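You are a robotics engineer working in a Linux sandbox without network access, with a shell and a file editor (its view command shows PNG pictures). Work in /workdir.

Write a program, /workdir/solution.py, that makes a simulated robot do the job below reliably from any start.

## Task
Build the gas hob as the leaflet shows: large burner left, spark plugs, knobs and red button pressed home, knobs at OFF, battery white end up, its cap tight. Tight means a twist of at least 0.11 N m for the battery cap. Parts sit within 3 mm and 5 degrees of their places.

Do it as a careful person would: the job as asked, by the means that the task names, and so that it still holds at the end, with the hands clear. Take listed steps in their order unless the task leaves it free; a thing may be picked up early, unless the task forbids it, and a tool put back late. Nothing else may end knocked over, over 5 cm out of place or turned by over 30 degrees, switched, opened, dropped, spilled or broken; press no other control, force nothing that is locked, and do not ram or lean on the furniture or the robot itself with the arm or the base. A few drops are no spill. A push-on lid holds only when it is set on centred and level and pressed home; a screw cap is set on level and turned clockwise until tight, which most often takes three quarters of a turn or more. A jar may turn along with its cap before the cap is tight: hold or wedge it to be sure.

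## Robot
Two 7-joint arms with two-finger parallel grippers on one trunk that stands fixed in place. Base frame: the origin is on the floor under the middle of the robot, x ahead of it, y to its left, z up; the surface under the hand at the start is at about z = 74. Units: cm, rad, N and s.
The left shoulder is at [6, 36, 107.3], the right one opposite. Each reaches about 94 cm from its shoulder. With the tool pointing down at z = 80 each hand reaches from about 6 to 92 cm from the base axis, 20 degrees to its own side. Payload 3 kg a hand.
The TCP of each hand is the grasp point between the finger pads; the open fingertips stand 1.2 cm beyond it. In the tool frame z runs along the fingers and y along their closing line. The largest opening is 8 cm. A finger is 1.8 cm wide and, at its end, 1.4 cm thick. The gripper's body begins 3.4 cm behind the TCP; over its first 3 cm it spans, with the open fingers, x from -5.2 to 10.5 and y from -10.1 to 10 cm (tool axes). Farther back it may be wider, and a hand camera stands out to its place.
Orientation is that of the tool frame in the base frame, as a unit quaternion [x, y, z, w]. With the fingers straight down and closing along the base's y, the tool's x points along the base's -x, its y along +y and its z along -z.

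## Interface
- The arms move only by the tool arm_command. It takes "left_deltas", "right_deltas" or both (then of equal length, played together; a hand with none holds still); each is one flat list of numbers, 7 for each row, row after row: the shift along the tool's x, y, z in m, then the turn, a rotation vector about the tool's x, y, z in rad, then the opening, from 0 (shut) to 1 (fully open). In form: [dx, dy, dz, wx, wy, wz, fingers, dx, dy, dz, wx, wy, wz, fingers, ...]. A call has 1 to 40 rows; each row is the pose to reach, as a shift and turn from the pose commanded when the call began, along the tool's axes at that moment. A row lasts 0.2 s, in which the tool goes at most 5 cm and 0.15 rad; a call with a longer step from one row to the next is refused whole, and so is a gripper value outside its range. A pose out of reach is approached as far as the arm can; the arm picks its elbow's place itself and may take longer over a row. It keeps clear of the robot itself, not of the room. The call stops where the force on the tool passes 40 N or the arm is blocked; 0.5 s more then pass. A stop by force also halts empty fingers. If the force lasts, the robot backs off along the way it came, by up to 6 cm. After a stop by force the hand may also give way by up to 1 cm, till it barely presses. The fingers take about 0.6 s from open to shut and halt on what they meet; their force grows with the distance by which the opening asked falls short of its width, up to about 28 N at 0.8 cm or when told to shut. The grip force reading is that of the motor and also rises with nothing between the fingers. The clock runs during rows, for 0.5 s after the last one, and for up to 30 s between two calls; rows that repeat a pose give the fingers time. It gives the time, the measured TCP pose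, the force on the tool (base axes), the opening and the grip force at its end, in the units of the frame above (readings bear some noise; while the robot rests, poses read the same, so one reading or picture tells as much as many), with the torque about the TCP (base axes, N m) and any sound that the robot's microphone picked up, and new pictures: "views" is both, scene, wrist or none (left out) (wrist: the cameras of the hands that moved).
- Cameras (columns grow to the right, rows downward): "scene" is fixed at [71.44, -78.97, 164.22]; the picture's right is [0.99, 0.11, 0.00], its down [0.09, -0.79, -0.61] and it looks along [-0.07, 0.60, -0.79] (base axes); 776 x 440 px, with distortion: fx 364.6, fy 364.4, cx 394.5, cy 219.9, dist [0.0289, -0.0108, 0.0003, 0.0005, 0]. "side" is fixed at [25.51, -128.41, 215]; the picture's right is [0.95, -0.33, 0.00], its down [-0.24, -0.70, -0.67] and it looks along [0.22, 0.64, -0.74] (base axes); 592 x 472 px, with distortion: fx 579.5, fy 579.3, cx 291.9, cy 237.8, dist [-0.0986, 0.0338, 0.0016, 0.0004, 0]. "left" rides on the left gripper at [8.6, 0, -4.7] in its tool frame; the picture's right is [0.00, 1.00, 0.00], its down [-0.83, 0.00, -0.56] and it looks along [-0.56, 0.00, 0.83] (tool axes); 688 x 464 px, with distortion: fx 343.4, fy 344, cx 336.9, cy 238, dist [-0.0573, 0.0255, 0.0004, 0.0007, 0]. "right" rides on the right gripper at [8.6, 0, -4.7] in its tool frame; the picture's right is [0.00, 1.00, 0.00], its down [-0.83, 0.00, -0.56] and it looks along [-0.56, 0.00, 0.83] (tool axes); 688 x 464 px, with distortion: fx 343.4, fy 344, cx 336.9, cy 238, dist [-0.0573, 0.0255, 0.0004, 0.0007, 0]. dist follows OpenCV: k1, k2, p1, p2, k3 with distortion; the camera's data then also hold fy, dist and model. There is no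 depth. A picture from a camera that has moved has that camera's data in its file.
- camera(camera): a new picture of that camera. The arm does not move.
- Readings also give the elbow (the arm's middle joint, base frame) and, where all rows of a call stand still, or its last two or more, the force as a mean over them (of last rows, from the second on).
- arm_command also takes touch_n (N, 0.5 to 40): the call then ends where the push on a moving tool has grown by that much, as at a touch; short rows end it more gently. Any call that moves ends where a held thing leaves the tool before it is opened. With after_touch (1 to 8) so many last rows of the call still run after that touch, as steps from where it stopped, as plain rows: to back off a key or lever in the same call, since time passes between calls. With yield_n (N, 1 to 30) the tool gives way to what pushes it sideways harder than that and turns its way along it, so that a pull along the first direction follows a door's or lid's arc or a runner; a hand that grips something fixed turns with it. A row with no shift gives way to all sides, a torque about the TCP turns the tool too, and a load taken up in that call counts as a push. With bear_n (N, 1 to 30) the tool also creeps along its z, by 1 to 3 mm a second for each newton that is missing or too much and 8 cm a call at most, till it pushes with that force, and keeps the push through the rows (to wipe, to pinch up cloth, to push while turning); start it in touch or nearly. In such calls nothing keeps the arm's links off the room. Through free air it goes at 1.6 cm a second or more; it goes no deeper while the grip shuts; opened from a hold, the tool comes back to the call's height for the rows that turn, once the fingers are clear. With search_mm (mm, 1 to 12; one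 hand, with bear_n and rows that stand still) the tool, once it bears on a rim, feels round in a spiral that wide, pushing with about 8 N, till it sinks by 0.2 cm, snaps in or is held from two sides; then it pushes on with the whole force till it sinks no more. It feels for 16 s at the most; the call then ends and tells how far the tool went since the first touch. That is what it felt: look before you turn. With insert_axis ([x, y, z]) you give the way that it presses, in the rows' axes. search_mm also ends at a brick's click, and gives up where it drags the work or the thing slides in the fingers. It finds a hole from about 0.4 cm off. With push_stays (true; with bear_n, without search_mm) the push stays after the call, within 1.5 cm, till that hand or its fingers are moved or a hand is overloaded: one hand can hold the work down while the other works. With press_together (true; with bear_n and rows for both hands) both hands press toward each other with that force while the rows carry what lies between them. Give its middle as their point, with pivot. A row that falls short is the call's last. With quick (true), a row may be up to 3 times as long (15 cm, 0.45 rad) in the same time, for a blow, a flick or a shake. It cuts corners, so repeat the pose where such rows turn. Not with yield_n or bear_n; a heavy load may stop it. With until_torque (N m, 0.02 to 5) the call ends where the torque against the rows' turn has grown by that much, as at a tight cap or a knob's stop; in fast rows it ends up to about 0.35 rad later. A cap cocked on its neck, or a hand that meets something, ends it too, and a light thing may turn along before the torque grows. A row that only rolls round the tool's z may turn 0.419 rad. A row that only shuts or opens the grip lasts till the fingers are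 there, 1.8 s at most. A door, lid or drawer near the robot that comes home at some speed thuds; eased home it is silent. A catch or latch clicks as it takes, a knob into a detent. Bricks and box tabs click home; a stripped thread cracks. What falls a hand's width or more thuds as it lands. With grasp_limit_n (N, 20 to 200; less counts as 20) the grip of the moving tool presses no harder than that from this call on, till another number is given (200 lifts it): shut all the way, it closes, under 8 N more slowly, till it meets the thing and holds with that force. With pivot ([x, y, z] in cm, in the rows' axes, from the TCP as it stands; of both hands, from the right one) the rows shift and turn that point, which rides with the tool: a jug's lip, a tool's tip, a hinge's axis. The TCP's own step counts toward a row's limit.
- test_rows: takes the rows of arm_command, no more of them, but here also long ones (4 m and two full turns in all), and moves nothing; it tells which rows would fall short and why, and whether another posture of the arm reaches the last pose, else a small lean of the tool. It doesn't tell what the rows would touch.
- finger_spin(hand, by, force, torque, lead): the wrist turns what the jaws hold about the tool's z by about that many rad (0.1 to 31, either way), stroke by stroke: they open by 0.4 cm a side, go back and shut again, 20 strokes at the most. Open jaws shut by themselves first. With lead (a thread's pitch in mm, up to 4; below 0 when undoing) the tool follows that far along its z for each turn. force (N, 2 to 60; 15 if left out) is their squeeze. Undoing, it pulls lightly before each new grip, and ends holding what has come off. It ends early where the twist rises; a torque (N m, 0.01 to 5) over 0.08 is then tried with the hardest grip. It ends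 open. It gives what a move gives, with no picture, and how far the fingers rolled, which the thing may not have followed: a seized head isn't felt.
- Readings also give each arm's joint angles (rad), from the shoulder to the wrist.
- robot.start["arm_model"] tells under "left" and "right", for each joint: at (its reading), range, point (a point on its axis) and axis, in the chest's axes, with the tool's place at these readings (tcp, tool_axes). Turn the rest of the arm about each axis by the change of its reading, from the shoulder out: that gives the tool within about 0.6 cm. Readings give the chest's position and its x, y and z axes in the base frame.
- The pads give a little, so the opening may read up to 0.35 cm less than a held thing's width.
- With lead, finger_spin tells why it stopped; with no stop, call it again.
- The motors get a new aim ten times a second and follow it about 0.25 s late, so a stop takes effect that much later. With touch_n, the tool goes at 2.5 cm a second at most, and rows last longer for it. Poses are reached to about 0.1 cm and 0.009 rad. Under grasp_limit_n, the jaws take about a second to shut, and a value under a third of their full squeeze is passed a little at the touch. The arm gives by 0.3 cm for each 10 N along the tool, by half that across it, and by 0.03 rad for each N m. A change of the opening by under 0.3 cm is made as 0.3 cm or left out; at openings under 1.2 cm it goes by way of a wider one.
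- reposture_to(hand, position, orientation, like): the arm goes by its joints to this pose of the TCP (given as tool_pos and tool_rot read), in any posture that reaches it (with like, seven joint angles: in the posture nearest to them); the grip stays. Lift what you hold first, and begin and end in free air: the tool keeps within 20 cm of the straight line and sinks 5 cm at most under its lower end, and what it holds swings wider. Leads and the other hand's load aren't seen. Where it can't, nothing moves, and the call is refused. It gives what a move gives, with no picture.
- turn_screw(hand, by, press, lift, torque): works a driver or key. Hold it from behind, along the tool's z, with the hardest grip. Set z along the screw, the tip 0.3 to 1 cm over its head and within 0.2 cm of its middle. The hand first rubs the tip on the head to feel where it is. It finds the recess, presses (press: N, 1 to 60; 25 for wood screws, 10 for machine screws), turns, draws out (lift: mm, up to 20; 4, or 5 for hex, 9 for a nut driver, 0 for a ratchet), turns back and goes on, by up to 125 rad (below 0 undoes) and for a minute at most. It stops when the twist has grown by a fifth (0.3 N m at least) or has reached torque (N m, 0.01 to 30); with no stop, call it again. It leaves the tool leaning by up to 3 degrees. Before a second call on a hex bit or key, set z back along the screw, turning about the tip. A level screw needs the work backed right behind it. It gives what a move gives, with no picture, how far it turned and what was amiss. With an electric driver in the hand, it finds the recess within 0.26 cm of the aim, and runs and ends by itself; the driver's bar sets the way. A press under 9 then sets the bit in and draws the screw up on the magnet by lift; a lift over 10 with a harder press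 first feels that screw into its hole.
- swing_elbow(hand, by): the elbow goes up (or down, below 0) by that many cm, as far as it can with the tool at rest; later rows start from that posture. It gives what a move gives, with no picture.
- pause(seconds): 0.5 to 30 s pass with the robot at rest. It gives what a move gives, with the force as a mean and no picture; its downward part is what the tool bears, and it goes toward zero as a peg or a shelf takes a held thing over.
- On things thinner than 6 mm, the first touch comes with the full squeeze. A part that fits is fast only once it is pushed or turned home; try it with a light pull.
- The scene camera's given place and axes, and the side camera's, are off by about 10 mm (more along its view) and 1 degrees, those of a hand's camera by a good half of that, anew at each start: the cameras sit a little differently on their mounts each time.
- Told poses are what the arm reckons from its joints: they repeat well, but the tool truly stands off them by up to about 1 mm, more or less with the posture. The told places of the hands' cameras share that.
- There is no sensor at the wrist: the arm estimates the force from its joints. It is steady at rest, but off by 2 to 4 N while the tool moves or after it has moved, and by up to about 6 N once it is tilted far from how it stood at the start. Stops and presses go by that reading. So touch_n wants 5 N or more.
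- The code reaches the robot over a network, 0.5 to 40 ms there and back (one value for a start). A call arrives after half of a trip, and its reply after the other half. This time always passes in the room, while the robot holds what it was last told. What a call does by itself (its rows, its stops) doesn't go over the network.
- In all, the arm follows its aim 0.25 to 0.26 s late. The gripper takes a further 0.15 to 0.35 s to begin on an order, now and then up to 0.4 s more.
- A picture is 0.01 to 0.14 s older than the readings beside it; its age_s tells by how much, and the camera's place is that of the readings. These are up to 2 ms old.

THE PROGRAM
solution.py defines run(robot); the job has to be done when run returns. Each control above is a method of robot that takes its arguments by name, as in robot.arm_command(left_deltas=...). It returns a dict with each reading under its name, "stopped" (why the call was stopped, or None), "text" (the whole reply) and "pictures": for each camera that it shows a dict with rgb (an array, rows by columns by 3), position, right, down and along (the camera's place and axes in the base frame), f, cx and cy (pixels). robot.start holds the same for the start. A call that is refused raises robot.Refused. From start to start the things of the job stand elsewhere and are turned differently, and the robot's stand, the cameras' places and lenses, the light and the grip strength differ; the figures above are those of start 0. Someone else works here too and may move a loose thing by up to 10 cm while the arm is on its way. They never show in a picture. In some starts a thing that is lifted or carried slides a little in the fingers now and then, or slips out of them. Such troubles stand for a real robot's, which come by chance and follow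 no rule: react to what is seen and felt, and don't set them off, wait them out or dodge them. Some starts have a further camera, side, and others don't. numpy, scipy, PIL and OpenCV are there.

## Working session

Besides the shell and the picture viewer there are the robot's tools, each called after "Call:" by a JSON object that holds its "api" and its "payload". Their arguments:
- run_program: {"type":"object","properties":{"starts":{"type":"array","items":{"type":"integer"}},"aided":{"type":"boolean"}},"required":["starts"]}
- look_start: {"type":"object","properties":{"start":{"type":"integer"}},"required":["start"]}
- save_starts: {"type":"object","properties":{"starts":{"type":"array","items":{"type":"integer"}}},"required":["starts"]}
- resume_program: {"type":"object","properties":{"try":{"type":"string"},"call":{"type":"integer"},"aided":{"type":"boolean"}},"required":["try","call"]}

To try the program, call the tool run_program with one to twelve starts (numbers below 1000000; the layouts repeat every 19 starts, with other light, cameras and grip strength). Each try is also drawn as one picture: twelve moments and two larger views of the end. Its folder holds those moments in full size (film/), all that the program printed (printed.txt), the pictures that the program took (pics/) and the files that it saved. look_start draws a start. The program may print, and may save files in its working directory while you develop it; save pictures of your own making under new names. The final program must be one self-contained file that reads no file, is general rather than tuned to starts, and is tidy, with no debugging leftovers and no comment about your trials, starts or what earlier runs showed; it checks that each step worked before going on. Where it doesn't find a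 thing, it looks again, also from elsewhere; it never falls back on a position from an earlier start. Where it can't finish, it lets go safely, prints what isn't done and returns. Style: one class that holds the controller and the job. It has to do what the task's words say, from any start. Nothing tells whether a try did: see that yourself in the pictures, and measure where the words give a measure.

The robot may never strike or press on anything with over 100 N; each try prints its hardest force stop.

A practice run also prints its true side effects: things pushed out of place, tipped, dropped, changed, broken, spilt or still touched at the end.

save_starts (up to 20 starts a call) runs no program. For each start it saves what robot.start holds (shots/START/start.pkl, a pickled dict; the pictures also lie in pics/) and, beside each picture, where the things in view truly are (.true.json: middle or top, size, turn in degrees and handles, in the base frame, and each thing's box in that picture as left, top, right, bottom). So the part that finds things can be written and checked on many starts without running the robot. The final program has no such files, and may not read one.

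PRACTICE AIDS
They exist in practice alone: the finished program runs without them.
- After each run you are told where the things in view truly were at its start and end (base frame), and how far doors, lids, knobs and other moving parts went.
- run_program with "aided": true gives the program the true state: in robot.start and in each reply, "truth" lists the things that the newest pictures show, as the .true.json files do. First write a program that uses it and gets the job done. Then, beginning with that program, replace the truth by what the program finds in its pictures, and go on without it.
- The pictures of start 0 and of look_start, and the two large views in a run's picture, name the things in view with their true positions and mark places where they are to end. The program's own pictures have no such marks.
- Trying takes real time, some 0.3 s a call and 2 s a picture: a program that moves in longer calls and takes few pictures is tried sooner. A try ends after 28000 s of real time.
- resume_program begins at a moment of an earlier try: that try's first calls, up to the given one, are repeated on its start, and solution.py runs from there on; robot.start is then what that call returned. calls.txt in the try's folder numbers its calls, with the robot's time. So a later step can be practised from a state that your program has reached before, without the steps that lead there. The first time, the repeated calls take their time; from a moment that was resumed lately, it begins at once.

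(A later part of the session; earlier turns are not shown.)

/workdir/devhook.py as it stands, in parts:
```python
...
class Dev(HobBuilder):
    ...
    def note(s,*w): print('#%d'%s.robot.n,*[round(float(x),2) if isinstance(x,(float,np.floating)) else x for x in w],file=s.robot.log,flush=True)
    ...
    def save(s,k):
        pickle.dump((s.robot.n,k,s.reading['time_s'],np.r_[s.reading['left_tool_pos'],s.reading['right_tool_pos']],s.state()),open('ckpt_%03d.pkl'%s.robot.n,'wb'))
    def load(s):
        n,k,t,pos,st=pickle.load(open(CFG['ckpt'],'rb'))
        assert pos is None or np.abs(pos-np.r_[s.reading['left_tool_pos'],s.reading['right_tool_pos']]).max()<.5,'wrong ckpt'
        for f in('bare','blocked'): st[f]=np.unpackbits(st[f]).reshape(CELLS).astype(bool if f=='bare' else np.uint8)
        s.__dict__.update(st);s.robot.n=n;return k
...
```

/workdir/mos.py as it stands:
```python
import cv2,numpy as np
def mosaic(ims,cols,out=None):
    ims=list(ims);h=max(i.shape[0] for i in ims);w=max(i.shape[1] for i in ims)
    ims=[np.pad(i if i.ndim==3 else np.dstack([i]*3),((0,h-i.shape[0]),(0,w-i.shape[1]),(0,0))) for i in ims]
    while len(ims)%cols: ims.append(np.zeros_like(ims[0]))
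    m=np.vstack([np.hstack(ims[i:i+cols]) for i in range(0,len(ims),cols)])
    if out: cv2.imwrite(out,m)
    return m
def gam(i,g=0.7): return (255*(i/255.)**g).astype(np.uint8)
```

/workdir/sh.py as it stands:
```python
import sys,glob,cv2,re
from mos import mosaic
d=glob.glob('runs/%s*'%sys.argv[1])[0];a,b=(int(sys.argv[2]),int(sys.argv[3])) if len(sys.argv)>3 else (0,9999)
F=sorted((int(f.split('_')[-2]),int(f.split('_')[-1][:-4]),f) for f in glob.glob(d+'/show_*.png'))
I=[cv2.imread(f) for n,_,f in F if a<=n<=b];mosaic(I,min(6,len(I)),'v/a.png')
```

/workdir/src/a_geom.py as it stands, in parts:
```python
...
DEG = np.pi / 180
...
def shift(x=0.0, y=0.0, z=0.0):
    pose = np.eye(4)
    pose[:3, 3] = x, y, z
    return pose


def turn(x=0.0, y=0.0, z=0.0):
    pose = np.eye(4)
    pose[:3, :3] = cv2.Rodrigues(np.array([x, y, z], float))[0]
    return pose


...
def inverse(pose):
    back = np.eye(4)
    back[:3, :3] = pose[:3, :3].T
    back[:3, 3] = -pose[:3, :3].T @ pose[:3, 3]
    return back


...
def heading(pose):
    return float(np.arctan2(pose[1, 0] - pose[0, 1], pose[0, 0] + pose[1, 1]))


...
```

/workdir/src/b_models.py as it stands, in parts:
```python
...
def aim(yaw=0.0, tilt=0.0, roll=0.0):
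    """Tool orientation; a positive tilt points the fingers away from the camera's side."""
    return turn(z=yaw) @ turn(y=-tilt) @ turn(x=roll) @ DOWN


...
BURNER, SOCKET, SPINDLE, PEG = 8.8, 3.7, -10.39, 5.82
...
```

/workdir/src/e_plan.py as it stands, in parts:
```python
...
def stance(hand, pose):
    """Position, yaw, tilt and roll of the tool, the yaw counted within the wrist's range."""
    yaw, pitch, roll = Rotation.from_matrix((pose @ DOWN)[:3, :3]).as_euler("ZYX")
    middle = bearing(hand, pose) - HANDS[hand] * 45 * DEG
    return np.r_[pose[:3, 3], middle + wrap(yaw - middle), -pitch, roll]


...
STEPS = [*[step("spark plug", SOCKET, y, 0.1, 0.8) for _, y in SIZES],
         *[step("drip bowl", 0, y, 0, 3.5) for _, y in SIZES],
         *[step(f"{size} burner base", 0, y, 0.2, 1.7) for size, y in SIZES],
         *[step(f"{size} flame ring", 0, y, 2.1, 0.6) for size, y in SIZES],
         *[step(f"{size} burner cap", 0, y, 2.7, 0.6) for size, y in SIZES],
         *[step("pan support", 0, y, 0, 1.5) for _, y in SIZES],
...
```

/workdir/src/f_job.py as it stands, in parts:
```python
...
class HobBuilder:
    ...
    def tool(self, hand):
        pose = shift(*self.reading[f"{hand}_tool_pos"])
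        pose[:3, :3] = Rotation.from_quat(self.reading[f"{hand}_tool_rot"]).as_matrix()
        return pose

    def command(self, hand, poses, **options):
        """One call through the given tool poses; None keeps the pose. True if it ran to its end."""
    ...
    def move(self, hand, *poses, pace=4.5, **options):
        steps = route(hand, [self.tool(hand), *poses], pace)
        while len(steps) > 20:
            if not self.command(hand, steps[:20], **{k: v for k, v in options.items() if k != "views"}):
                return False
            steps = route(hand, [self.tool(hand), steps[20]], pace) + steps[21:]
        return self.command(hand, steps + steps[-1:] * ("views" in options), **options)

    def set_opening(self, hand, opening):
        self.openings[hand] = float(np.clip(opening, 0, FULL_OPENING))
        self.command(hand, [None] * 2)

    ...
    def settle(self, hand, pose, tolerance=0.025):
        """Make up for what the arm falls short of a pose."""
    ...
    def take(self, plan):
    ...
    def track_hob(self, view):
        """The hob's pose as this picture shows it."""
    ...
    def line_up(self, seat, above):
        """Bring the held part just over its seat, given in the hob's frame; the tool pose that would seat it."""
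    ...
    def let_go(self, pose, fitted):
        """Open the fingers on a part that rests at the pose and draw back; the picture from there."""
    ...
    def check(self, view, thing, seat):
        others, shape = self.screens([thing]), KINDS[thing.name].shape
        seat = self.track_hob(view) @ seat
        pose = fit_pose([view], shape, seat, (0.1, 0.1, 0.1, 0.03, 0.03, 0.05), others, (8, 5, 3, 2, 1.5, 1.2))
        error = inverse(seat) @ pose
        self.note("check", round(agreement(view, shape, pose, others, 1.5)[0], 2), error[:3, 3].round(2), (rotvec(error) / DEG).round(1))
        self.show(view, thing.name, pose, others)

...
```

Call:
{"api": "resume_program", "payload": {"try": "016_start20", "call": 269}}

```text
start 20: the program ran to its end; ended at 545 s after 15 calls; force stops 0; side effects: hob collar is still touched; picture: runs/017_start20/film.png
truly, at the start (base frame, cm): gas hob middle [68.8, -1.0, 78.2], turned -95.0 degrees; drip bowl middle [55.5, 28.9, 74.7], turned -91.0 degrees; large burner base middle [85.9, -52.9, 75.2], turned -134.0 degrees; large flame ring middle [76.1, 45.2, 74.5], turned 129.0 degrees; large burner cap middle [57.7, -49.1, 74.6], turned 70.0 degrees; pan support middle [78.5, 29.0, 76.7], turned 169.0 degrees; knob bezel middle [48.1, 39.6, 74.4], turned 13.0 degrees; drip bowl middle [60.0, -28.8, 74.7], turned 97.0 degrees; small burner base middle [62.3, 50.3, 75.2], turned -37.0 degrees; small flame ring middle [67.4, -44.3, 74.5], turned 15.0 degrees; small burner cap middle [62.6, 42.9, 74.6], turned -4.0 degrees; pan support middle [83.0, -35.7, 76.7], turned 152.0 degrees; knob bezel middle [48.0, -22.0, 74.4], turned 12.0 degrees; igniter battery middle [44.7, 7.3, 76.5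], turned 122.0 degrees; hob knob middle [48.7, 18.3, 75.2], turned 30.0 degrees; spark plug middle [49.5, -4.1, 76.1], turned -89.0 degrees
truly, at the end (base frame, cm): gas hob middle [68.8, -1.0, 78.2], turned -95.0 degrees; drip bowl middle [71.2, 7.7, 80.9], turned -94.0 degrees; large burner base middle [71.1, 7.7, 81.6], turned -80.0 degrees; large flame ring middle [71.2, 7.7, 82.9], turned 125.0 degrees; large burner cap middle [71.2, 7.7, 83.5], turned 125.0 degrees; pan support middle [71.2, 7.6, 82.9], turned 175.0 degrees; knob bezel middle [60.8, 8.5, 80.6], turned -7.0 degrees; drip bowl middle [69.6, -9.9, 80.9], turned -95.0 degrees; small burner base middle [69.7, -9.8, 81.6], turned -117.0 degrees; small flame ring middle [69.8, -9.8, 82.9], turned 55.0 degrees; small burner cap middle [69.8, -9.7, 83.5], turned -39.0 degrees; pan support middle [69.6, -9.9, 82.9], turned 175.0 degrees; knob bezel middle [59.3, -9.1, 80.6], turned 8.0 degrees; igniter battery middle [60.0, -0.3, 78.9], turned 144.0 degrees; hob knob middle [59.3, -9.1, 82.3], turned -95.0 degrees; hob knob middle [51.7, -15.1, 75.2], turned 34.0 degrees
```

```bash
cd /workdir; cat runs/017_start20/log.txt
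```

```text
#270 0.4 [-0.02 -0.01  0.31] -23 [-2.7, -1.7, 7.0] [0.1, -0.07, -0.01] 2.88 None
#271 0.8 [-0.02 -0.02  0.29] -46 [-1.5, -3.1, 5.2] [0.09, -0.12, -0.04] 2.88 None
#272 1.2 [-0.02 -0.03  0.28] -69 [-2.3, -4.0, 9.1] [0.0, -0.15, -0.07] 2.88 None
#273 1.6 [ 0.01 -0.04  0.27] -92 [-4.4, -4.8, 8.3] [0.16, -0.44, 0.07] 2.88 None
#276 regrip [-0.07 -0.01 -0.09] 0 [-0.5, 0.0, -0.1] [-0.06, -0.22, -0.2] 2.9 None
#277 2.0 [-0.06  0.01 -0.11] -23 [-3.3, -2.8, 9.6] [0.01, -0.15, -0.08] 2.9 None
#278 2.4 [-0.04  0.02 -0.11] -46 [-4.1, -4.4, 8.2] [0.12, -0.27, 0.0] 2.9 None
#279 2.8 [-0.03  0.02 -0.13] -68 [-2.8, -3.0, 8.6] [0.07, -0.23, -0.1] 2.9 None
#280 3.2 [ 0.    0.02 -0.13] -92 [-1.4, -1.0, 6.6] [-0.06, -0.21, 0.02] 2.89 None
#283 regrip [-0.06  0.02 -0.62] 0 [0.5, -0.3, -0.9] [-0.18, -0.07, -0.17] 2.9 None
   #284 arm_command {'bear_n': 8, 'until_torque': 0.3} stopped in row 4 (right hand): the torque grew by the amount asked; the commanded pose is now the measured one
#284 3.6 [-0.08  0.04 -0.61] -11 [-1.2, -1.1, -0.7] [-0.07, -0.21, 0.01] 2.9 stopped in row 4 (right hand): the torque grew by the amount asked; the commanded pose is now the measured one
```

View /workdir/v/a.png

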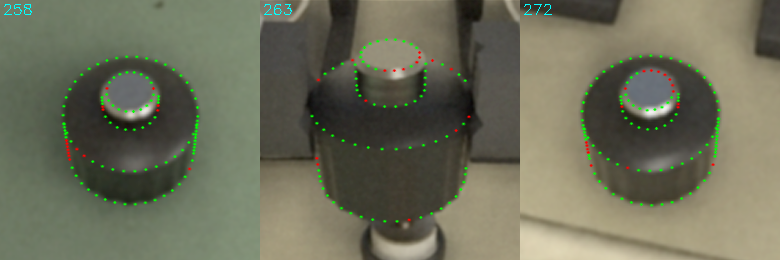

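```bash
cd /workdir; cat > x1.py <<'E'
h='right';goal=b.goal
def st(*a): 
    r=b.reading;b.note(*a,(b.tool(h)-goal)[:3,3].round(2),round(heading(b.tool(h)@inverse(goal))/DEG),r[h+'_ft_force'],r[h+'_moment'],r[h+'_opening'],r['stopped'])
b.reading=b.robot.finger_spin(hand=h,by=22,force=20,torque=0.16,lead=2);st()
print(b.reading['text'][-400:]);print(list(b.reading))
b.openings[h]=4.4
seat=shift(SPINDLE,0,0)
view=b.let_go(b.hob@seat,True)
b.check(view,b.things[-1],seat)
b.save(18)
step=STEPS[18];seat=b.hob@step.seat
t=[t for t in b.things if t.name==step.name][0]
plan=b.plan(t,seat);h=plan.hand
b.note('plan',h,plan.cost,*[(stance(h, p @ plan.hold.pose) * [1, 1, 1, 57.3, 57.3, 57.3]).round(0) for p in (plan.source, plan.goal)])
b.take(plan);seat=inverse(b.hob)@plan.goal
goal=b.line_up(seat,.8);b.save(18)
b.move(h,shift(z=-.6)@goal,pace=.25,touch_n=10);st('low')
for n in (5,10,18,25):
    b.command(h,[None]*6,bear_n=n);st(n)
view=b.let_go(b.hob@seat,True)
b.check(view,b.things[-1],seat)
E
echo '{"ckpt":"/workdir/runs/016_start20/ckpt_269.pkl","script":"x1.py"}' > cfg.json
```

```text
(no output)
```

Call:
{"api": "resume_program", "payload": {"try": "016_start20", "call": 269}}

```text
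start 20: the program ran to its end; ended at 618 s after 21 calls; force stops 0; side effects: none; picture: runs/018_start20/film.png
truly, at the start (base frame, cm): gas hob middle [68.8, -1.0, 78.2], turned -95.0 degrees; drip bowl middle [55.5, 28.9, 74.7], turned -91.0 degrees; large burner base middle [85.9, -52.9, 75.2], turned -134.0 degrees; large flame ring middle [76.1, 45.2, 74.5], turned 129.0 degrees; large burner cap middle [57.7, -49.1, 74.6], turned 70.0 degrees; pan support middle [78.5, 29.0, 76.7], turned 169.0 degrees; knob bezel middle [48.1, 39.6, 74.4], turned 13.0 degrees; drip bowl middle [60.0, -28.8, 74.7], turned 97.0 degrees; small burner base middle [62.3, 50.3, 75.2], turned -37.0 degrees; small flame ring middle [67.4, -44.3, 74.5], turned 15.0 degrees; small burner cap middle [62.6, 42.9, 74.6], turned -4.0 degrees; pan support middle [83.0, -35.7, 76.7], turned 152.0 degrees; knob bezel middle [48.0, -22.0, 74.4], turned 12.0 degrees; igniter battery middle [44.7, 7.3, 76.5], turned 122.0 degrees; hob knob middle [48.7, 18.3, 75.2], turned 30.0 degrees; spark plug middle [49.5, -4.1, 76.1], turned -89.0 degrees
truly, at the end (base frame, cm): gas hob middle [68.8, -1.0, 78.2], turned -94.0 degrees; drip bowl middle [71.2, 7.7, 80.9], turned -94.0 degrees; large burner base middle [71.1, 7.7, 81.6], turned -80.0 degrees; large flame ring middle [71.2, 7.7, 82.9], turned 125.0 degrees; large burner cap middle [71.2, 7.7, 83.5], turned 125.0 degrees; pan support middle [71.2, 7.7, 82.9], turned 176.0 degrees; knob bezel middle [60.8, 8.5, 80.6], turned -7.0 degrees; drip bowl middle [69.7, -9.9, 80.9], turned -95.0 degrees; small burner base middle [69.7, -9.9, 81.6], turned -117.0 degrees; small flame ring middle [69.8, -9.8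, 82.9], turned 55.0 degrees; small burner cap middle [69.8, -9.7, 83.5], turned -39.0 degrees; pan support middle [69.6, -9.9, 82.9], turned 175.0 degrees; knob bezel middle [59.4, -9.2, 80.6], turned 8.0 degrees; spark plug middle [74.8, 7.3, 81.9], turned -79.0 degrees; hob knob middle [59.3, -9.1, 82.3], turned -94.0 degrees; hob knob middle [51.7, -15.1, 75.2], turned 34.0 degrees
.4]
right_mean force: [0.42, -0.58, 0.38]
right_moment: [-0.09, -0.13, -0.04]
right_opening: 4.5
right_gripper_force: 0.1
right_joint angles: [0.449, 0.648, 0.138, 1.806, -0.094, 0.714, 0.4]
right_elbow: [28.58, -23.91, 127.59]
chest position: [0.03, -0.01, 107.29]
chest axes: [[1.0, 0.0, 0.0], [0.0, 1.0, 0.0], [0.0, 0.0, 1.0]]
stops so far: 1, the hardest at 40 N
fingers rolled: 10.821
strokes: 8
['stopped', 'text', 'time_s', 'left_tool_pos', 'left_tool_rot', 'left_ft_force', 'left_mean force', 'left_moment', 'left_opening', 'left_gripper_force', 'left_joint angles', 'left_elbow', 'right_tool_pos', 'right_tool_rot', 'right_ft_force', 'right_mean force', 'right_moment', 'right_opening', 'right_gripper_force', 'right_joint angles', 'right_elbow', 'chest position', 'chest axes', 'stops so far', 'fingers rolled', 'strokes', 'pictures']
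```

```bash
cd /workdir; cat runs/018_start20/log.txt; python3 sh.py 018
```

```text
   #270 finger_spin {'hand': 'right', 'by': 22, 'force': 20, 'torque': 0.16, 'lead': 2} fingers rolled: 10.821 | strokes: 8
#270 [-0.01 -0.03  0.12] 18 [0.2, -0.4, 0.4] [-0.09, -0.13, -0.04] 4.5 None
#272 hob 0.82 294 [ 0.09 -0.14 -0.  ] 0.02
#272 check 0.91 [ 0.04 -0.02  0.1 ] [-0.2  0.2 -0. ]
#272 plan left 0.3 [56. 49. 75. 15. -0.  0.] [ 60.  -0.  83. -35.  -0.   0.]
#274 close look 0.97 [-0.02 -0.12  0.  ] 0
#275 settle [ 0.02 -0.    0.04] [0.1 0.2 0.1]
#276 settle [ 0.03  0.04 -0.06] [-0.1 -0.2  0.1]
#277 gripped 2.02 29.9 [-0.3, -0.8, 0.0]
#279 held 0.98 [0.15 0.02 0.01] [-0.  -0.5  0. ]
#279 hob 0.8 181 [-0.01  0.    0.  ] 0.05
#280 settle [-0.04  0.03  0.02] [0.  0.1 0.1]
#281 settle [-0.02  0.03  0.04] [0.  0.1 0.1]
#282 settle [ 0.03 -0.09 -0.08] [-0.1  0.1  0.1]
   #284 arm_command {'touch_n': 10} stopped in row 6 (left hand): the force on the tool changed by as much as was asked; the commanded pose now lies on the row's line, as far along as the tool got
#284 low [ 0.04 -0.01  0.53] 0 [-1.8, -1.4, 1.5] [0.16, -0.3, 0.2] 2.02 stopped in row 6 (left hand): the force on the tool changed by as much as was asked; the commanded pose now lies on the row's line, as far along as the tool got
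#285 5 [ 0.05 -0.04  0.5 ] 0 [-2.7, -0.5, 3.9] [0.13, -0.31, 0.19] 2.02 None
#286 10 [ 0.05 -0.04  0.5 ] 0 [-5.1, 2.1, 10.5] [0.04, -0.25, 0.22] 2.02 None
   #287 arm_command {'bear_n': 18} heard: snap
#287 18 [-0.04 -0.04  0.02] 0 [-9.5, 1.4, 17.0] [0.34, -0.34, 0.31] 2.02 None
#288 25 [-0.04 -0.04  0.02] 0 [-11.9, 4.8, 27.0] [0.44, -0.32, 0.31] 2.02 None
#290 hob 0.81 282 [0. 0. 0.] 0.0
#290 check 0.97 [-0.01 -0.02  0.11] [ 0.  0. -0.]
```

View /workdir/v/a.png

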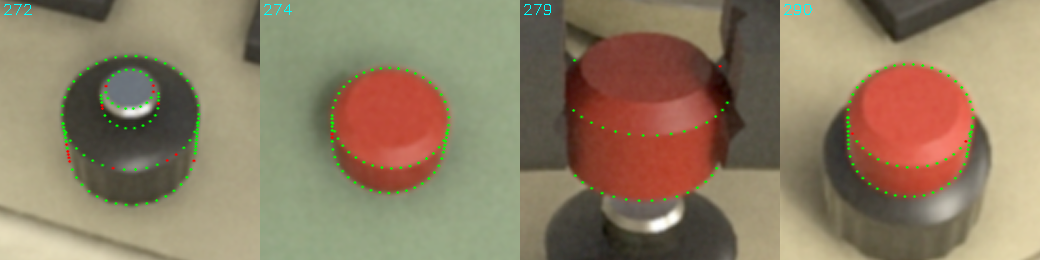

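```bash
cd /workdir
cat > x1.py <<'E'
h='right';goal=b.goal
def st(*a): 
    r=b.reading;b.note(*a,(b.tool(h)-goal)[:3,3].round(2),round(heading(b.tool(h)@inverse(goal))/DEG,1),r[h+'_ft_force'],r[h+'_moment'],r[h+'_opening'],r['stopped'])
b.reading=b.robot.finger_spin(hand=h,by=22,force=20,torque=0.16,lead=2);st()
b.save(17)
b.reading=b.robot.finger_spin(hand=h,by=3,force=20,torque=0.16,lead=2);st()
b.set_opening(h,0);st('grip')
for k in range(22):
    T=b.tool(h);b.command(h,[T@turn(z=.03)]*3);st(k)
for k in range(16):
    T=b.tool(h);b.command(h,[T@turn(z=-.02)]*3);st(-k)
b.set_opening(h,4.4)
E
```

```text
(no output)
```

Call:
{"api": "resume_program", "payload": {"try": "016_start20", "call": 269}}

```text
start 20: the program ran to its end; ended at 640 s after 42 calls; force stops 1, the hardest at 40 N; side effects: none; picture: runs/019_start20/film.png
truly, at the start (base frame, cm): gas hob middle [68.8, -1.0, 78.2], turned -95.0 degrees; drip bowl middle [55.5, 28.9, 74.7], turned -91.0 degrees; large burner base middle [85.9, -52.9, 75.2], turned -134.0 degrees; large flame ring middle [76.1, 45.2, 74.5], turned 129.0 degrees; large burner cap middle [57.7, -49.1, 74.6], turned 70.0 degrees; pan support middle [78.5, 29.0, 76.7], turned 169.0 degrees; knob bezel middle [48.1, 39.6, 74.4], turned 13.0 degrees; drip bowl middle [60.0, -28.8, 74.7], turned 97.0 degrees; small burner base middle [62.3, 50.3, 75.2], turned -37.0 degrees; small flame ring middle [67.4, -44.3, 74.5], turned 15.0 degrees; small burner cap middle [62.6, 42.9, 74.6], turned -4.0 degrees; pan support middle [83.0, -35.7, 76.7], turned 152.0 degrees; knob bezel middle [48.0, -22.0, 74.4], turned 12.0 degrees; igniter battery middle [44.7, 7.3, 76.5], turned 122.0 degrees;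 hob knob middle [48.7, 18.3, 75.2], turned 30.0 degrees; spark plug middle [49.5, -4.1, 76.1], turned -89.0 degrees
truly, at the end (base frame, cm): gas hob middle [68.8, -1.0, 78.2], turned -94.0 degrees; drip bowl middle [71.2, 7.7, 80.9], turned -94.0 degrees; large burner base middle [71.1, 7.7, 81.6], turned -79.0 degrees; large flame ring middle [71.2, 7.7, 82.9], turned 125.0 degrees; large burner cap middle [71.1, 7.7, 83.5], turned 125.0 degrees; pan support middle [71.2, 7.7, 82.9], turned 176.0 degrees; knob bezel middle [60.8, 8.4, 80.6], turned -7.0 degrees; drip bowl middle [69.6, -10.0, 80.9], turned -95.0 degrees; small burner base middle [69.7, -9.9, 81.6], turned -117.0 degrees; small flame ring middle [69.8, -9.8, 82.9], turned 55.0 degrees; small burner cap middle [69.8, -9.7, 83.5], turned -39.0 degrees; pan support middle [69.7, -10.0, 82.9], turned 175.0 degrees; knob bezel middle [59.3, -9.2, 80.6], turned 8.0 degrees; hob knob middle [59.3, -9.1, 82.3], turned -94.0 degrees; hob knob middle [51.7, -15.1, 75.2], turned 34.0 degrees; battery cap middle [60.0, -0.4, 81.5], turned -84.0 degrees
```

```bash
cd /workdir; cat runs/019_start20/log.txt
```

```text
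   #270 finger_spin {'hand': 'right', 'by': 22, 'force': 20, 'torque': 0.16, 'lead': 2} fingers rolled: 10.821 | strokes: 8
#270 [-0.01 -0.03  0.12] 17.7 [0.2, -0.4, 0.4] [-0.09, -0.13, -0.04] 4.5 None
   #271 finger_spin {'hand': 'right', 'by': 3, 'force': 20, 'torque': 0.16, 'lead': 2} stopped: the force on the tool passed its limit at 40 N (the readings are from after the stop); the commanded pose is now the measured one | fingers rolled: 1.92 | strokes: 2
#271 [ 0.01 -0.07  0.12] 11.5 [0.7, 1.0, -0.3] [-0.05, -0.13, -0.11] 4.49 the force on the tool passed its limit at 40 N (the readings are from after the stop); the commanded pose is now the measured one
#272 grip [-0.03 -0.05  0.05] 11.5 [-1.4, 3.1, -0.8] [0.02, -0.13, -0.01] 2.92 None
#273 0 [-0.03 -0.05  0.05] 10.0 [-3.0, -0.8, 0.5] [0.01, -0.18, -0.09] 2.92 None
#274 1 [-0.03 -0.05  0.05] 7.8 [-0.6, 0.7, -0.6] [-0.05, -0.24, -0.03] 2.92 None
#275 2 [-0.03 -0.05  0.05] 6.5 [0.0, 0.7, -0.8] [-0.02, -0.12, -0.05] 2.92 None
#276 3 [-0.03 -0.05  0.05] 4.7 [-0.4, 1.1, -1.2] [0.0, -0.1, -0.02] 2.92 None
#277 4 [-0.03 -0.05  0.05] 3.0 [-0.7, 1.0, -1.2] [-0.03, -0.22, -0.05] 2.92 None
#278 5 [-0.03 -0.05  0.05] 1.2 [-1.0, 0.3, -1.0] [0.03, -0.33, -0.13] 2.92 None
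#279 6 [-0.03 -0.05  0.05] -0.3 [-0.6, 0.6, -0.6] [0.03, -0.31, -0.12] 2.92 None
#280 7 [-0.03 -0.05  0.05] -2.2 [-0.7, 0.2, -0.3] [0.05, -0.23, -0.14] 2.92 None
#281 8 [-0.02 -0.04  0.05] -4.0 [-0.4, 0.1, -0.4] [0.0, -0.27, -0.18] 2.92 None
#282 9 [-0.02 -0.04  0.05] -5.6 [-2.6, 1.7, -0.2] [0.17, -0.21, -0.18] 2.92 None
#283 10 [-0.03 -0.04  0.05] -7.5 [-1.0, -0.3, -0.2] [0.08, -0.17, -0.13] 2.92 None
#284 11 [-0.02 -0.04  0.05] -9.3 [-2.3, 1.6, -0.2] [0.08, -0.13, -0.1] 2.92 None
#285 12 [-0.02 -0.04  0.05] -10.8 [-1.8, -0.5, 1.0] [0.18, -0.15, -0.09] 2.92 None
#286 13 [-0.02 -0.04  0.05] -12.7 [-2.3, 1.7, 0.0] [0.22, -0.08, -0.22] 2.92 None
#287 14 [-0.02 -0.04  0.05] -14.4 [-0.9, -0.5, -0.1] [0.21, -0.09, -0.09] 2.92 None
#288 15 [-0.01 -0.04  0.05] -15.9 [0.1, -0.9, 0.0] [0.22, -0.08, -0.07] 2.92 None
#289 16 [-0.01 -0.04  0.05] -17.9 [0.6, -1.2, -0.2] [0.25, 0.01, -0.13] 2.92 None
#290 17 [-0.02 -0.04  0.05] -19.4 [0.6, -1.3, 0.1] [0.4, -0.09, -0.13] 2.92 None
#291 18 [-0.01 -0.04  0.05] -20.8 [0.2, -1.9, 0.1] [0.32, -0.07, -0.14] 2.92 None
#292 19 [-0.01 -0.04  0.05] -23.2 [0.4, -0.9, 0.1] [0.3, -0.19, -0.16] 2.92 None
#293 20 [-0.01 -0.04  0.05] -24.7 [-1.3, 0.8, -0.3] [0.44, -0.09, -0.13] 2.92 None
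#294 21 [-0.01 -0.04  0.06] -26.5 [1.4, -0.5, -0.1] [0.18, 0.04, -0.03] 2.92 None
#295 0 [-0.01 -0.04  0.06] -25.5 [1.3, -0.8, 0.0] [0.17, 0.07, -0.09] 2.92 None
#296 -1 [ 0.   -0.04  0.06] -24.1 [1.2, -0.6, -0.2] [0.11, 0.02, -0.1] 2.92 None
#297 -2 [ 0.   -0.04  0.06] -22.9 [0.7, -0.5, -0.7] [0.06, -0.05, -0.14] 2.92 None
#298 -3 [ 0.   -0.04  0.06] -22.0 [0.7, -0.7, -0.6] [0.1, -0.08, -0.12] 2.92 None
#299 -4 [ 0.   -0.04  0.06] -20.7 [0.5, -0.5, -0.7] [0.05, -0.17, -0.16] 2.92 None
#300 -5 [ 0.   -0.04  0.06] -19.6 [0.6, -1.0, -0.3] [0.13, -0.21, -0.22] 2.92 None
#301 -6 [ 0.   -0.04  0.06] -18.4 [0.1, -1.6, -0.7] [0.17, -0.27, -0.14] 2.92 None
#302 -7 [ 0.   -0.04  0.06] -17.4 [0.0, -1.1, -0.8] [0.13, -0.19, -0.14] 2.92 None
#303 -8 [ 0.   -0.04  0.06] -16.1 [-0.3, -1.3, -1.0] [0.14, -0.19, -0.12] 2.92 None
#304 -9 [ 0.   -0.04  0.06] -15.2 [-0.3, -1.4, -0.2] [0.12, -0.2, -0.12] 2.9 None
#305 -10 [ 0.   -0.04  0.06] -13.8 [-0.2, -1.8, -0.6] [0.13, -0.2, -0.14] 2.9 None
#306 -11 [ 0.   -0.04  0.06] -12.9 [-0.3, -1.5, -1.1] [0.04, -0.18, -0.13] 2.9 None
#307 -12 [ 0.   -0.04  0.06] -11.6 [0.4, -1.5, -0.4] [0.08, -0.15, -0.07] 2.9 None
#308 -13 [ 0.   -0.04  0.06] -10.3 [0.8, -1.4, -0.3] [-0.01, -0.19, -0.01] 2.9 None
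#309 -14 [ 0.   -0.04  0.06] -9.3 [0.6, -1.2, -0.4] [0.02, -0.16, 0.0] 2.9 None
#310 -15 [ 0.   -0.04  0.06] -8.0 [1.1, -1.4, -0.7] [0.12, -0.01, -0.04] 2.9 None
```

```bash
cd /workdir; cat > x1.py <<'E'
h='right';goal=b.goal
def st(*a): 
    r=b.reading;b.note(*a,(b.tool(h)-goal)[:3,3].round(2),round(heading(b.tool(h)@inverse(goal))/DEG,1),r[h+'_ft_force'],r[h+'_moment'],r[h+'_opening'],r['stopped'])
T=b.tool(h)
b.command(h,[T@turn(z=a) for a in (.2,.4,.6,.8,.8)],bear_n=5);st('first')
seat=shift(SPINDLE,0,.3)
view=b.let_go(b.hob@seat,True);cap=b.things[-1]
b.check(view,cap,seat)
hob=b.track_hob(view);tot=.8
for s in range(12):
    P=hob@shift(SPINDLE,0,.1+1.2+1.2)
    b.move(h,shift(z=1.5)@P@aim(.9),P@aim(.9));b.settle(h,P@aim(.9),.05);b.set_opening(h,0);st('grip')
    for k in range(3):
        T=b.tool(h);ok=b.command(h,[T@turn(z=a) for a in (.1,.2,.3,.4,.5,.6,.6,.6)],until_torque=.4);tot+=.6;st(round(tot,1))
        if not ok: break
    b.set_opening(h,4.2)
    b.move(h,shift(z=2)@b.tool(h),shift(z=6)@P@aim(0),views='wrist');b.check(b.view(h),cap,seat)
    if not ok: break
E
```

```text
(no output)
```

Call:
{"api": "resume_program", "payload": {"try": "016_start20", "call": 269}}

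```text
start 20: the program ran to its end; ended at 689 s after 91 calls; force stops 0; side effects: none; picture: runs/020_start20/film.png
truly, at the start (base frame, cm): gas hob middle [68.8, -1.0, 78.2], turned -95.0 degrees; drip bowl middle [55.5, 28.9, 74.7], turned -91.0 degrees; large burner base middle [85.9, -52.9, 75.2], turned -134.0 degrees; large flame ring middle [76.1, 45.2, 74.5], turned 129.0 degrees; large burner cap middle [57.7, -49.1, 74.6], turned 70.0 degrees; pan support middle [78.5, 29.0, 76.7], turned 169.0 degrees; knob bezel middle [48.1, 39.6, 74.4], turned 13.0 degrees; drip bowl middle [60.0, -28.8, 74.7], turned 97.0 degrees; small burner base middle [62.3, 50.3, 75.2], turned -37.0 degrees; small flame ring middle [67.4, -44.3, 74.5], turned 15.0 degrees; small burner cap middle [62.6, 42.9, 74.6], turned -4.0 degrees; pan support middle [83.0, -35.7, 76.7], turned 152.0 degrees; knob bezel middle [48.0, -22.0, 74.4], turned 12.0 degrees; igniter battery middle [44.7, 7.3, 76.5], turned 122.0 degrees; hob knob middle [48.7, 18.3, 75.2], turned 30.0 degrees; spark plug middle [49.5, -4.1, 76.1], turned -89.0 degrees
truly, at the end (base frame, cm): gas hob middle [68.8, -1.0, 78.2], turned -95.0 degrees; drip bowl middle [71.2, 7.7, 80.9], turned -94.0 degrees; large burner base middle [71.1, 7.7, 81.6], turned -80.0 degrees; large flame ring middle [71.2, 7.7, 82.9], turned 125.0 degrees; large burner cap middle [71.2, 7.7, 83.5], turned 125.0 degrees; pan support middle [71.2, 7.7, 82.9], turned 175.0 degrees; knob bezel middle [60.8, 8.5, 80.6], turned -7.0 degrees; drip bowl middle [69.7, -9.9, 80.9], turned -95.0 degrees; small burner base middle [69.7, -9.9, 81.6], turned -117.0 degrees; small flame ring middle [69.8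, -9.8, 82.9], turned 55.0 degrees; small burner cap middle [69.8, -9.7, 83.5], turned -39.0 degrees; pan support middle [69.7, -9.9, 82.9], turned 175.0 degrees; knob bezel middle [59.3, -9.2, 80.6], turned 8.0 degrees; hob knob middle [59.3, -9.1, 82.3], turned -95.0 degrees; hob knob middle [51.7, -15.1, 75.2], turned 34.0 degrees; battery cap middle [60.0, -0.3, 81.4], turned -33.0 degrees
```

```bash
cd /workdir; grep -v "settle\| hob " runs/020_start20/log.txt
```

```text
#270 first [-0.02 -0.02  0.3 ] -45.8 [-1.4, -1.9, 3.4] [0.17, -0.26, 0.03] 2.87 None
#272 check 0.9 [-0.02 -0.05  0.07] [ 0.3  0.4 -0. ]
#277 grip [0.   0.06 0.47] 51.4 [-1.7, 3.1, -0.7] [-0.07, -0.18, -0.17] 2.9 None
#278 1.4 [0.02 0.03 0.46] 17.2 [-1.4, 2.1, -0.4] [0.06, -0.1, -0.24] 2.9 None
#279 2.0 [ 0.02 -0.01  0.43] -17.5 [1.0, -0.2, 0.8] [0.01, 0.02, -0.04] 2.9 None
#280 2.6 [ 0.   -0.03  0.42] -51.9 [0.1, -0.4, -0.6] [-0.03, -0.06, -0.04] 2.9 None
#282 check 0.91 [ 0.02 -0.04  0.04] [0.5 0.  0. ]
#284 grip [0.03 0.07 0.42] 51.4 [-0.1, 1.4, 0.1] [0.07, -0.06, -0.01] 2.9 None
#285 3.2 [0.06 0.03 0.41] 17.1 [0.0, 0.1, 0.2] [-0.1, -0.18, -0.11] 2.9 None
#286 3.8 [ 0.06 -0.04  0.42] -17.5 [2.9, -1.9, 0.3] [-0.19, 0.09, -0.04] 2.9 None
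#287 4.4 [ 0.03 -0.08  0.4 ] -51.9 [2.1, -3.4, -0.5] [0.12, -0.09, -0.05] 2.9 None
#289 check 0.91 [ 0.01 -0.02  0.01] [ 0.4 -0.3 -0. ]
#291 grip [-0.04 -0.02  0.34] 51.4 [-0.3, 0.6, -0.2] [-0.1, -0.18, -0.15] 2.9 None
#292 5.0 [-0.03 -0.02  0.32] 17.0 [-3.3, -1.9, 0.4] [-0.11, -0.18, -0.04] 2.9 None
#293 5.6 [-0.03 -0.02  0.31] -17.4 [-0.8, -1.7, -1.0] [0.16, -0.17, -0.01] 2.9 None
#294 6.2 [-0.02 -0.03  0.3 ] -51.8 [-0.9, 0.1, -0.1] [0.0, -0.32, -0.12] 2.9 None
#296 check 0.91 [-0.03 -0.05 -0.01] [ 0.2 -0.2 -0. ]
#300 grip [-0.01  0.04  0.38] 51.3 [-2.1, 0.9, -0.8] [-0.02, -0.22, -0.07] 2.92 None
#301 6.8 [0.01 0.02 0.37] 16.7 [-0.5, 1.1, 0.3] [-0.24, -0.17, -0.11] 2.92 None
#302 7.4 [0.01 0.   0.36] -17.6 [-0.1, 0.3, -0.4] [-0.08, -0.11, -0.1] 2.92 None
#303 8.0 [ 0.   -0.02  0.34] -52.2 [-4.0, -1.3, -0.2] [-0.06, -0.3, 0.11] 2.92 None
#305 check 0.89 [-0.02 -0.03 -0.01] [-0.  -0.1 -0. ]
#310 grip [-0.02 -0.01  0.39] 51.4 [-0.7, 0.8, -1.5] [0.04, -0.02, -0.07] 2.87 None
#311 8.6 [-0.02 -0.01  0.38] 17.1 [-2.2, 3.6, -1.3] [-0.02, -0.12, -0.13] 2.87 None
#312 9.2 [-0.02 -0.02  0.37] -17.3 [-1.7, 1.7, -1.3] [0.12, -0.01, -0.11] 2.87 None
#313 9.8 [-0.01 -0.02  0.36] -51.5 [-2.2, 2.2, -1.1] [-0.06, -0.06, -0.04] 2.87 None
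#315 check 0.87 [-0.03 -0.03 -0.06] [ 0.2 -0.3  0. ]
#317 grip [-0.03 -0.01  0.35] 51.4 [0.4, 0.7, -0.5] [-0.08, -0.03, -0.08] 2.92 None
#318 10.4 [-0.03 -0.01  0.34] 16.9 [0.6, 0.0, -1.5] [-0.08, -0.09, -0.03] 2.92 None
#319 11.0 [-0.03 -0.01  0.33] -17.5 [0.0, 0.0, -0.1] [-0.16, -0.23, -0.15] 2.92 None
#320 11.6 [-0.02 -0.01  0.32] -52.0 [1.4, -1.2, 0.8] [0.1, -0.08, 0.0] 2.92 None
#322 check 0.91 [-0.03 -0.   -0.09] [ 0.3 -0.2  0. ]
#324 grip [-0.04  0.01  0.37] 51.4 [0.2, 0.3, -0.9] [0.02, 0.06, -0.05] 2.87 None
#325 12.2 [-0.03  0.    0.35] 17.0 [0.1, -0.9, -0.7] [-0.02, -0.05, -0.11] 2.87 None
#326 12.8 [-0.03 -0.01  0.34] -17.4 [-1.4, 1.1, -0.9] [-0.11, -0.3, 0.0] 2.87 None
#327 13.4 [ 0.   -0.01  0.35] -51.8 [-0.8, 0.2, 0.5] [0.02, -0.22, -0.09] 2.87 None
#329 check 0.9 [-0.06 -0.03 -0.13] [ 0.4 -0.1  0. ]
#334 grip [-0.03  0.    0.35] 51.0 [-1.8, 1.7, -1.1] [0.03, 0.08, -0.02] 2.89 None
#335 14.0 [-0.03  0.    0.34] 16.7 [-1.6, 2.5, -0.1] [0.0, 0.03, -0.04] 2.89 None
#336 14.6 [-0.03  0.    0.33] -17.6 [-1.8, 2.3, -0.5] [-0.07, -0.03, -0.08] 2.89 None
#337 15.2 [-0.02  0.01  0.31] -52.1 [-1.2, 2.4, -1.2] [-0.01, -0.14, 0.0] 2.89 None
#339 check 0.91 [-0.08 -0.04 -0.13] [ 0.2 -0.4 -0. ]
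#342 grip [-0.01  0.01  0.31] 51.3 [-0.8, 0.8, 0.8] [0.1, -0.05, -0.09] 2.88 None
#343 15.8 [0.  0.  0.3] 16.9 [-2.3, 1.3, -0.9] [0.19, -0.04, 0.0] 2.88 None
#344 16.4 [ 0.   -0.02  0.29] -17.5 [-1.5, 0.0, -0.7] [0.19, -0.19, -0.05] 2.88 None
#345 17.0 [ 0.   -0.03  0.27] -51.9 [-0.1, -0.4, -0.4] [0.06, -0.24, -0.09] 2.87 None
#347 check 0.89 [-0.07 -0.03 -0.11] [-0.1 -0.6  0. ]
#350 grip [-0.01  0.02  0.41] 51.3 [0.2, 0.6, -1.3] [-0.13, -0.16, -0.09] 2.89 None
#351 17.6 [0.  0.  0.4] 16.9 [0.4, 0.4, -1.1] [-0.01, -0.1, -0.08] 2.89 None
#352 18.2 [ 0.01 -0.02  0.39] -17.5 [1.7, -0.7, 0.0] [0.02, 0.12, -0.09] 2.89 None
#353 18.8 [ 0.   -0.04  0.38] -51.4 [1.7, -1.0, -0.7] [0.09, 0.11, 0.1] 2.89 None
#355 check 0.85 [-0.09 -0.03 -0.12] [ 0.1 -0.8  0. ]
#357 grip [0.   0.03 0.32] 51.2 [-0.1, -0.9, -0.4] [0.04, -0.17, -0.06] 2.88 None
   #358 arm_command {'until_torque': 0.4} stopped in row 6 (right hand): the torque grew by the amount asked; the commanded pose is now the measured one
#358 19.4 [0.05 0.03 0.32] 25.6 [0.6, 0.1, -0.8] [-0.1, -0.05, -0.12] 2.88 stopped in row 6 (right hand): the torque grew by the amount asked; the commanded pose is now the measured one
#360 check 0.87 [-0.11 -0.05 -0.13] [ 0.2 -1.3 -0. ]
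```

```bash
cd /workdir
cat > x1.py <<'E'
h='right';goal=b.goal
def st(*a): 
    r=b.reading;b.note(*a,(b.tool(h)-goal)[:3,3].round(2),round(heading(b.tool(h)@inverse(goal))/DEG,1),r[h+'_ft_force'],r[h+'_moment'],r[h+'_opening'],r['stopped'])
b.openings[h]=0;st()
for k in range(14):
    T=b.tool(h);b.command(h,[T@turn(z=.02)]*3);st(k)
T=b.tool(h);b.command(h,[T@turn(z=.05*k) for k in range(1,12)]);st('far')
for k in range(14):
    T=b.tool(h);b.command(h,[T@turn(z=-.02)]*3);st(-k)
b.set_opening(h,4.4)
E
python3 - <<'E'
import pickle
n,k,t,pos,st=pickle.load(open('/workdir/runs/016_start20/ckpt_269.pkl','rb'))
pickle.dump((358,k,t,None,st),open('/workdir/runs/020_start20/ckpt_358.pkl','wb'))
E
echo '{"ckpt":"/workdir/runs/020_start20/ckpt_358.pkl","script":"x1.py"}' > cfg.json
```

```text
(no output)
```

Call:
{"api": "resume_program", "payload": {"try": "020_start20", "call": 358}}

```text
start 20: the program ran to its end; ended at 721 s after 30 calls; force stops 0; side effects: none; picture: runs/021_start20/film.png
truly, at the start (base frame, cm): gas hob middle [68.8, -1.0, 78.2], turned -95.0 degrees; drip bowl middle [55.5, 28.9, 74.7], turned -91.0 degrees; large burner base middle [85.9, -52.9, 75.2], turned -134.0 degrees; large flame ring middle [76.1, 45.2, 74.5], turned 129.0 degrees; large burner cap middle [57.7, -49.1, 74.6], turned 70.0 degrees; pan support middle [78.5, 29.0, 76.7], turned 169.0 degrees; knob bezel middle [48.1, 39.6, 74.4], turned 13.0 degrees; drip bowl middle [60.0, -28.8, 74.7], turned 97.0 degrees; small burner base middle [62.3, 50.3, 75.2], turned -37.0 degrees; small flame ring middle [67.4, -44.3, 74.5], turned 15.0 degrees; small burner cap middle [62.6, 42.9, 74.6], turned -4.0 degrees; pan support middle [83.0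, -35.7, 76.7], turned 152.0 degrees; knob bezel middle [48.0, -22.0, 74.4], turned 12.0 degrees; igniter battery middle [44.7, 7.3, 76.5], turned 122.0 degrees; hob knob middle [48.7, 18.3, 75.2], turned 30.0 degrees; spark plug middle [49.5, -4.1, 76.1], turned -89.0 degrees
truly, at the end (base frame, cm): gas hob middle [68.8, -1.0, 78.2], turned -95.0 degrees; drip bowl middle [71.2, 7.7, 80.9], turned -94.0 degrees; large burner base middle [71.1, 7.7, 81.6], turned -80.0 degrees; large flame ring middle [71.2, 7.7, 82.9], turned 125.0 degrees; large burner cap middle [71.2, 7.7, 83.5], turned 125.0 degrees; pan support middle [71.2, 7.7, 82.9], turned 175.0 degrees; knob bezel middle [60.8, 8.5, 80.6], turned -7.0 degrees; drip bowl middle [69.7, -9.9, 80.9], turned -95.0 degrees; small burner base middle [69.7, -9.9, 81.6], turned -117.0 degrees; small flame ring middle [69.8, -9.8, 82.9], turned 55.0 degrees; small burner cap middle [69.8, -9.7, 83.5], turned -39.0 degrees; pan support middle [69.7, -9.9, 82.9], turned 175.0 degrees; knob bezel middle [59.3, -9.2, 80.6], turned 8.0 degrees; hob knob middle [59.3, -9.1, 82.3], turned -95.0 degrees; hob knob middle [51.7, -15.1, 75.2], turned 34.0 degrees; battery cap middle [60.0, -0.3, 81.4], turned -20.0 degrees
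```

```bash
cd /workdir; grep -v "settle\| hob " runs/021_start20/log.txt
```

```text
#358 [0.06 0.04 0.3 ] 25.6 [0.6, 0.1, -0.8] [-0.1, -0.05, -0.12] 2.88 stopped in row 6 (right hand): the torque grew by the amount asked; the commanded pose is now the measured one
#359 0 [0.06 0.04 0.3 ] 24.9 [1.0, -0.6, -1.0] [-0.07, -0.03, 0.19] 2.88 None
#360 1 [0.06 0.04 0.3 ] 23.6 [0.7, -0.6, -1.4] [-0.11, -0.05, 0.19] 2.88 None
#361 2 [0.06 0.04 0.3 ] 22.7 [0.8, -0.9, -1.3] [-0.17, -0.02, 0.4] 2.88 None
#362 3 [0.06 0.03 0.3 ] 21.9 [1.5, -0.6, -1.4] [-0.21, 0.01, 0.42] 2.88 None
#363 4 [0.07 0.03 0.3 ] 20.7 [1.3, 0.3, -1.5] [-0.09, -0.02, 0.43] 2.88 None
#364 5 [0.07 0.04 0.3 ] 19.6 [1.2, -0.6, -1.6] [-0.16, -0.04, 0.36] 2.88 None
#365 6 [0.07 0.03 0.3 ] 18.2 [0.8, -0.7, -1.5] [-0.16, -0.06, 0.29] 2.89 None
#366 7 [0.06 0.03 0.3 ] 17.0 [0.5, -0.8, -1.2] [-0.12, -0.03, 0.29] 2.89 None
#367 8 [0.06 0.03 0.3 ] 15.9 [0.9, -0.8, -1.1] [-0.11, -0.01, 0.32] 2.89 None
#368 9 [0.06 0.03 0.3 ] 14.8 [1.1, -1.1, -1.2] [-0.06, 0.03, 0.37] 2.89 None
#369 10 [0.06 0.03 0.3 ] 13.6 [1.7, -1.1, -0.8] [-0.11, 0.01, 0.35] 2.89 None
#370 11 [0.06 0.03 0.3 ] 12.5 [1.9, -0.4, -1.2] [-0.1, 0.0, 0.31] 2.89 None
#371 12 [0.07 0.03 0.3 ] 11.3 [1.5, -0.7, -0.9] [-0.1, -0.01, 0.24] 2.89 None
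#372 13 [0.08 0.02 0.3 ] 10.1 [1.2, -0.3, -0.6] [-0.05, -0.05, 0.34] 2.89 None
#373 far [0.02 0.   0.31] -21.5 [-0.6, -0.9, -0.2] [-0.08, -0.15, 0.18] 2.89 None
#374 0 [0.02 0.   0.31] -21.3 [-0.2, -0.3, -0.5] [-0.04, -0.11, -0.19] 2.89 None
#375 -1 [0.02 0.   0.31] -20.0 [-0.8, 0.3, 0.0] [-0.06, -0.18, -0.26] 2.89 None
#376 -2 [0.02 0.   0.31] -18.7 [-0.7, 0.4, 0.3] [-0.04, -0.14, -0.26] 2.89 None
#377 -3 [0.02 0.   0.31] -17.9 [-1.1, 0.1, 0.3] [-0.01, -0.18, -0.25] 2.89 None
#378 -4 [0.02 0.   0.31] -16.7 [-0.9, -0.2, -0.2] [0.06, -0.08, -0.19] 2.89 None
#379 -5 [0.02 0.   0.31] -15.5 [-0.6, -0.1, -0.7] [0.02, -0.13, -0.15] 2.89 None
#380 -6 [0.02 0.   0.31] -14.2 [-0.7, 0.0, -0.7] [0.0, -0.11, -0.15] 2.89 None
#381 -7 [0.02 0.   0.31] -13.0 [-0.8, -0.1, -0.9] [0.0, -0.11, -0.21] 2.89 None
#382 -8 [0.02 0.01 0.31] -11.7 [-1.1, 0.1, -0.9] [0.0, -0.21, -0.21] 2.89 None
#383 -9 [0.02 0.01 0.31] -10.9 [-0.5, 0.2, -0.7] [-0.02, -0.21, -0.21] 2.89 None
#384 -10 [0.02 0.01 0.31] -9.5 [-0.9, 0.2, -0.7] [-0.04, -0.26, -0.17] 2.89 None
#385 -11 [0.02 0.01 0.31] -8.4 [-0.8, 0.2, -0.8] [0.01, -0.2, -0.25] 2.89 None
#386 -12 [0.02 0.01 0.31] -7.2 [-0.7, 0.1, -0.8] [-0.02, -0.19, -0.25] 2.89 None
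#387 -13 [0.02 0.01 0.31] -6.3 [-0.5, 0.2, -0.6] [-0.02, -0.17, -0.27] 2.89 None
```

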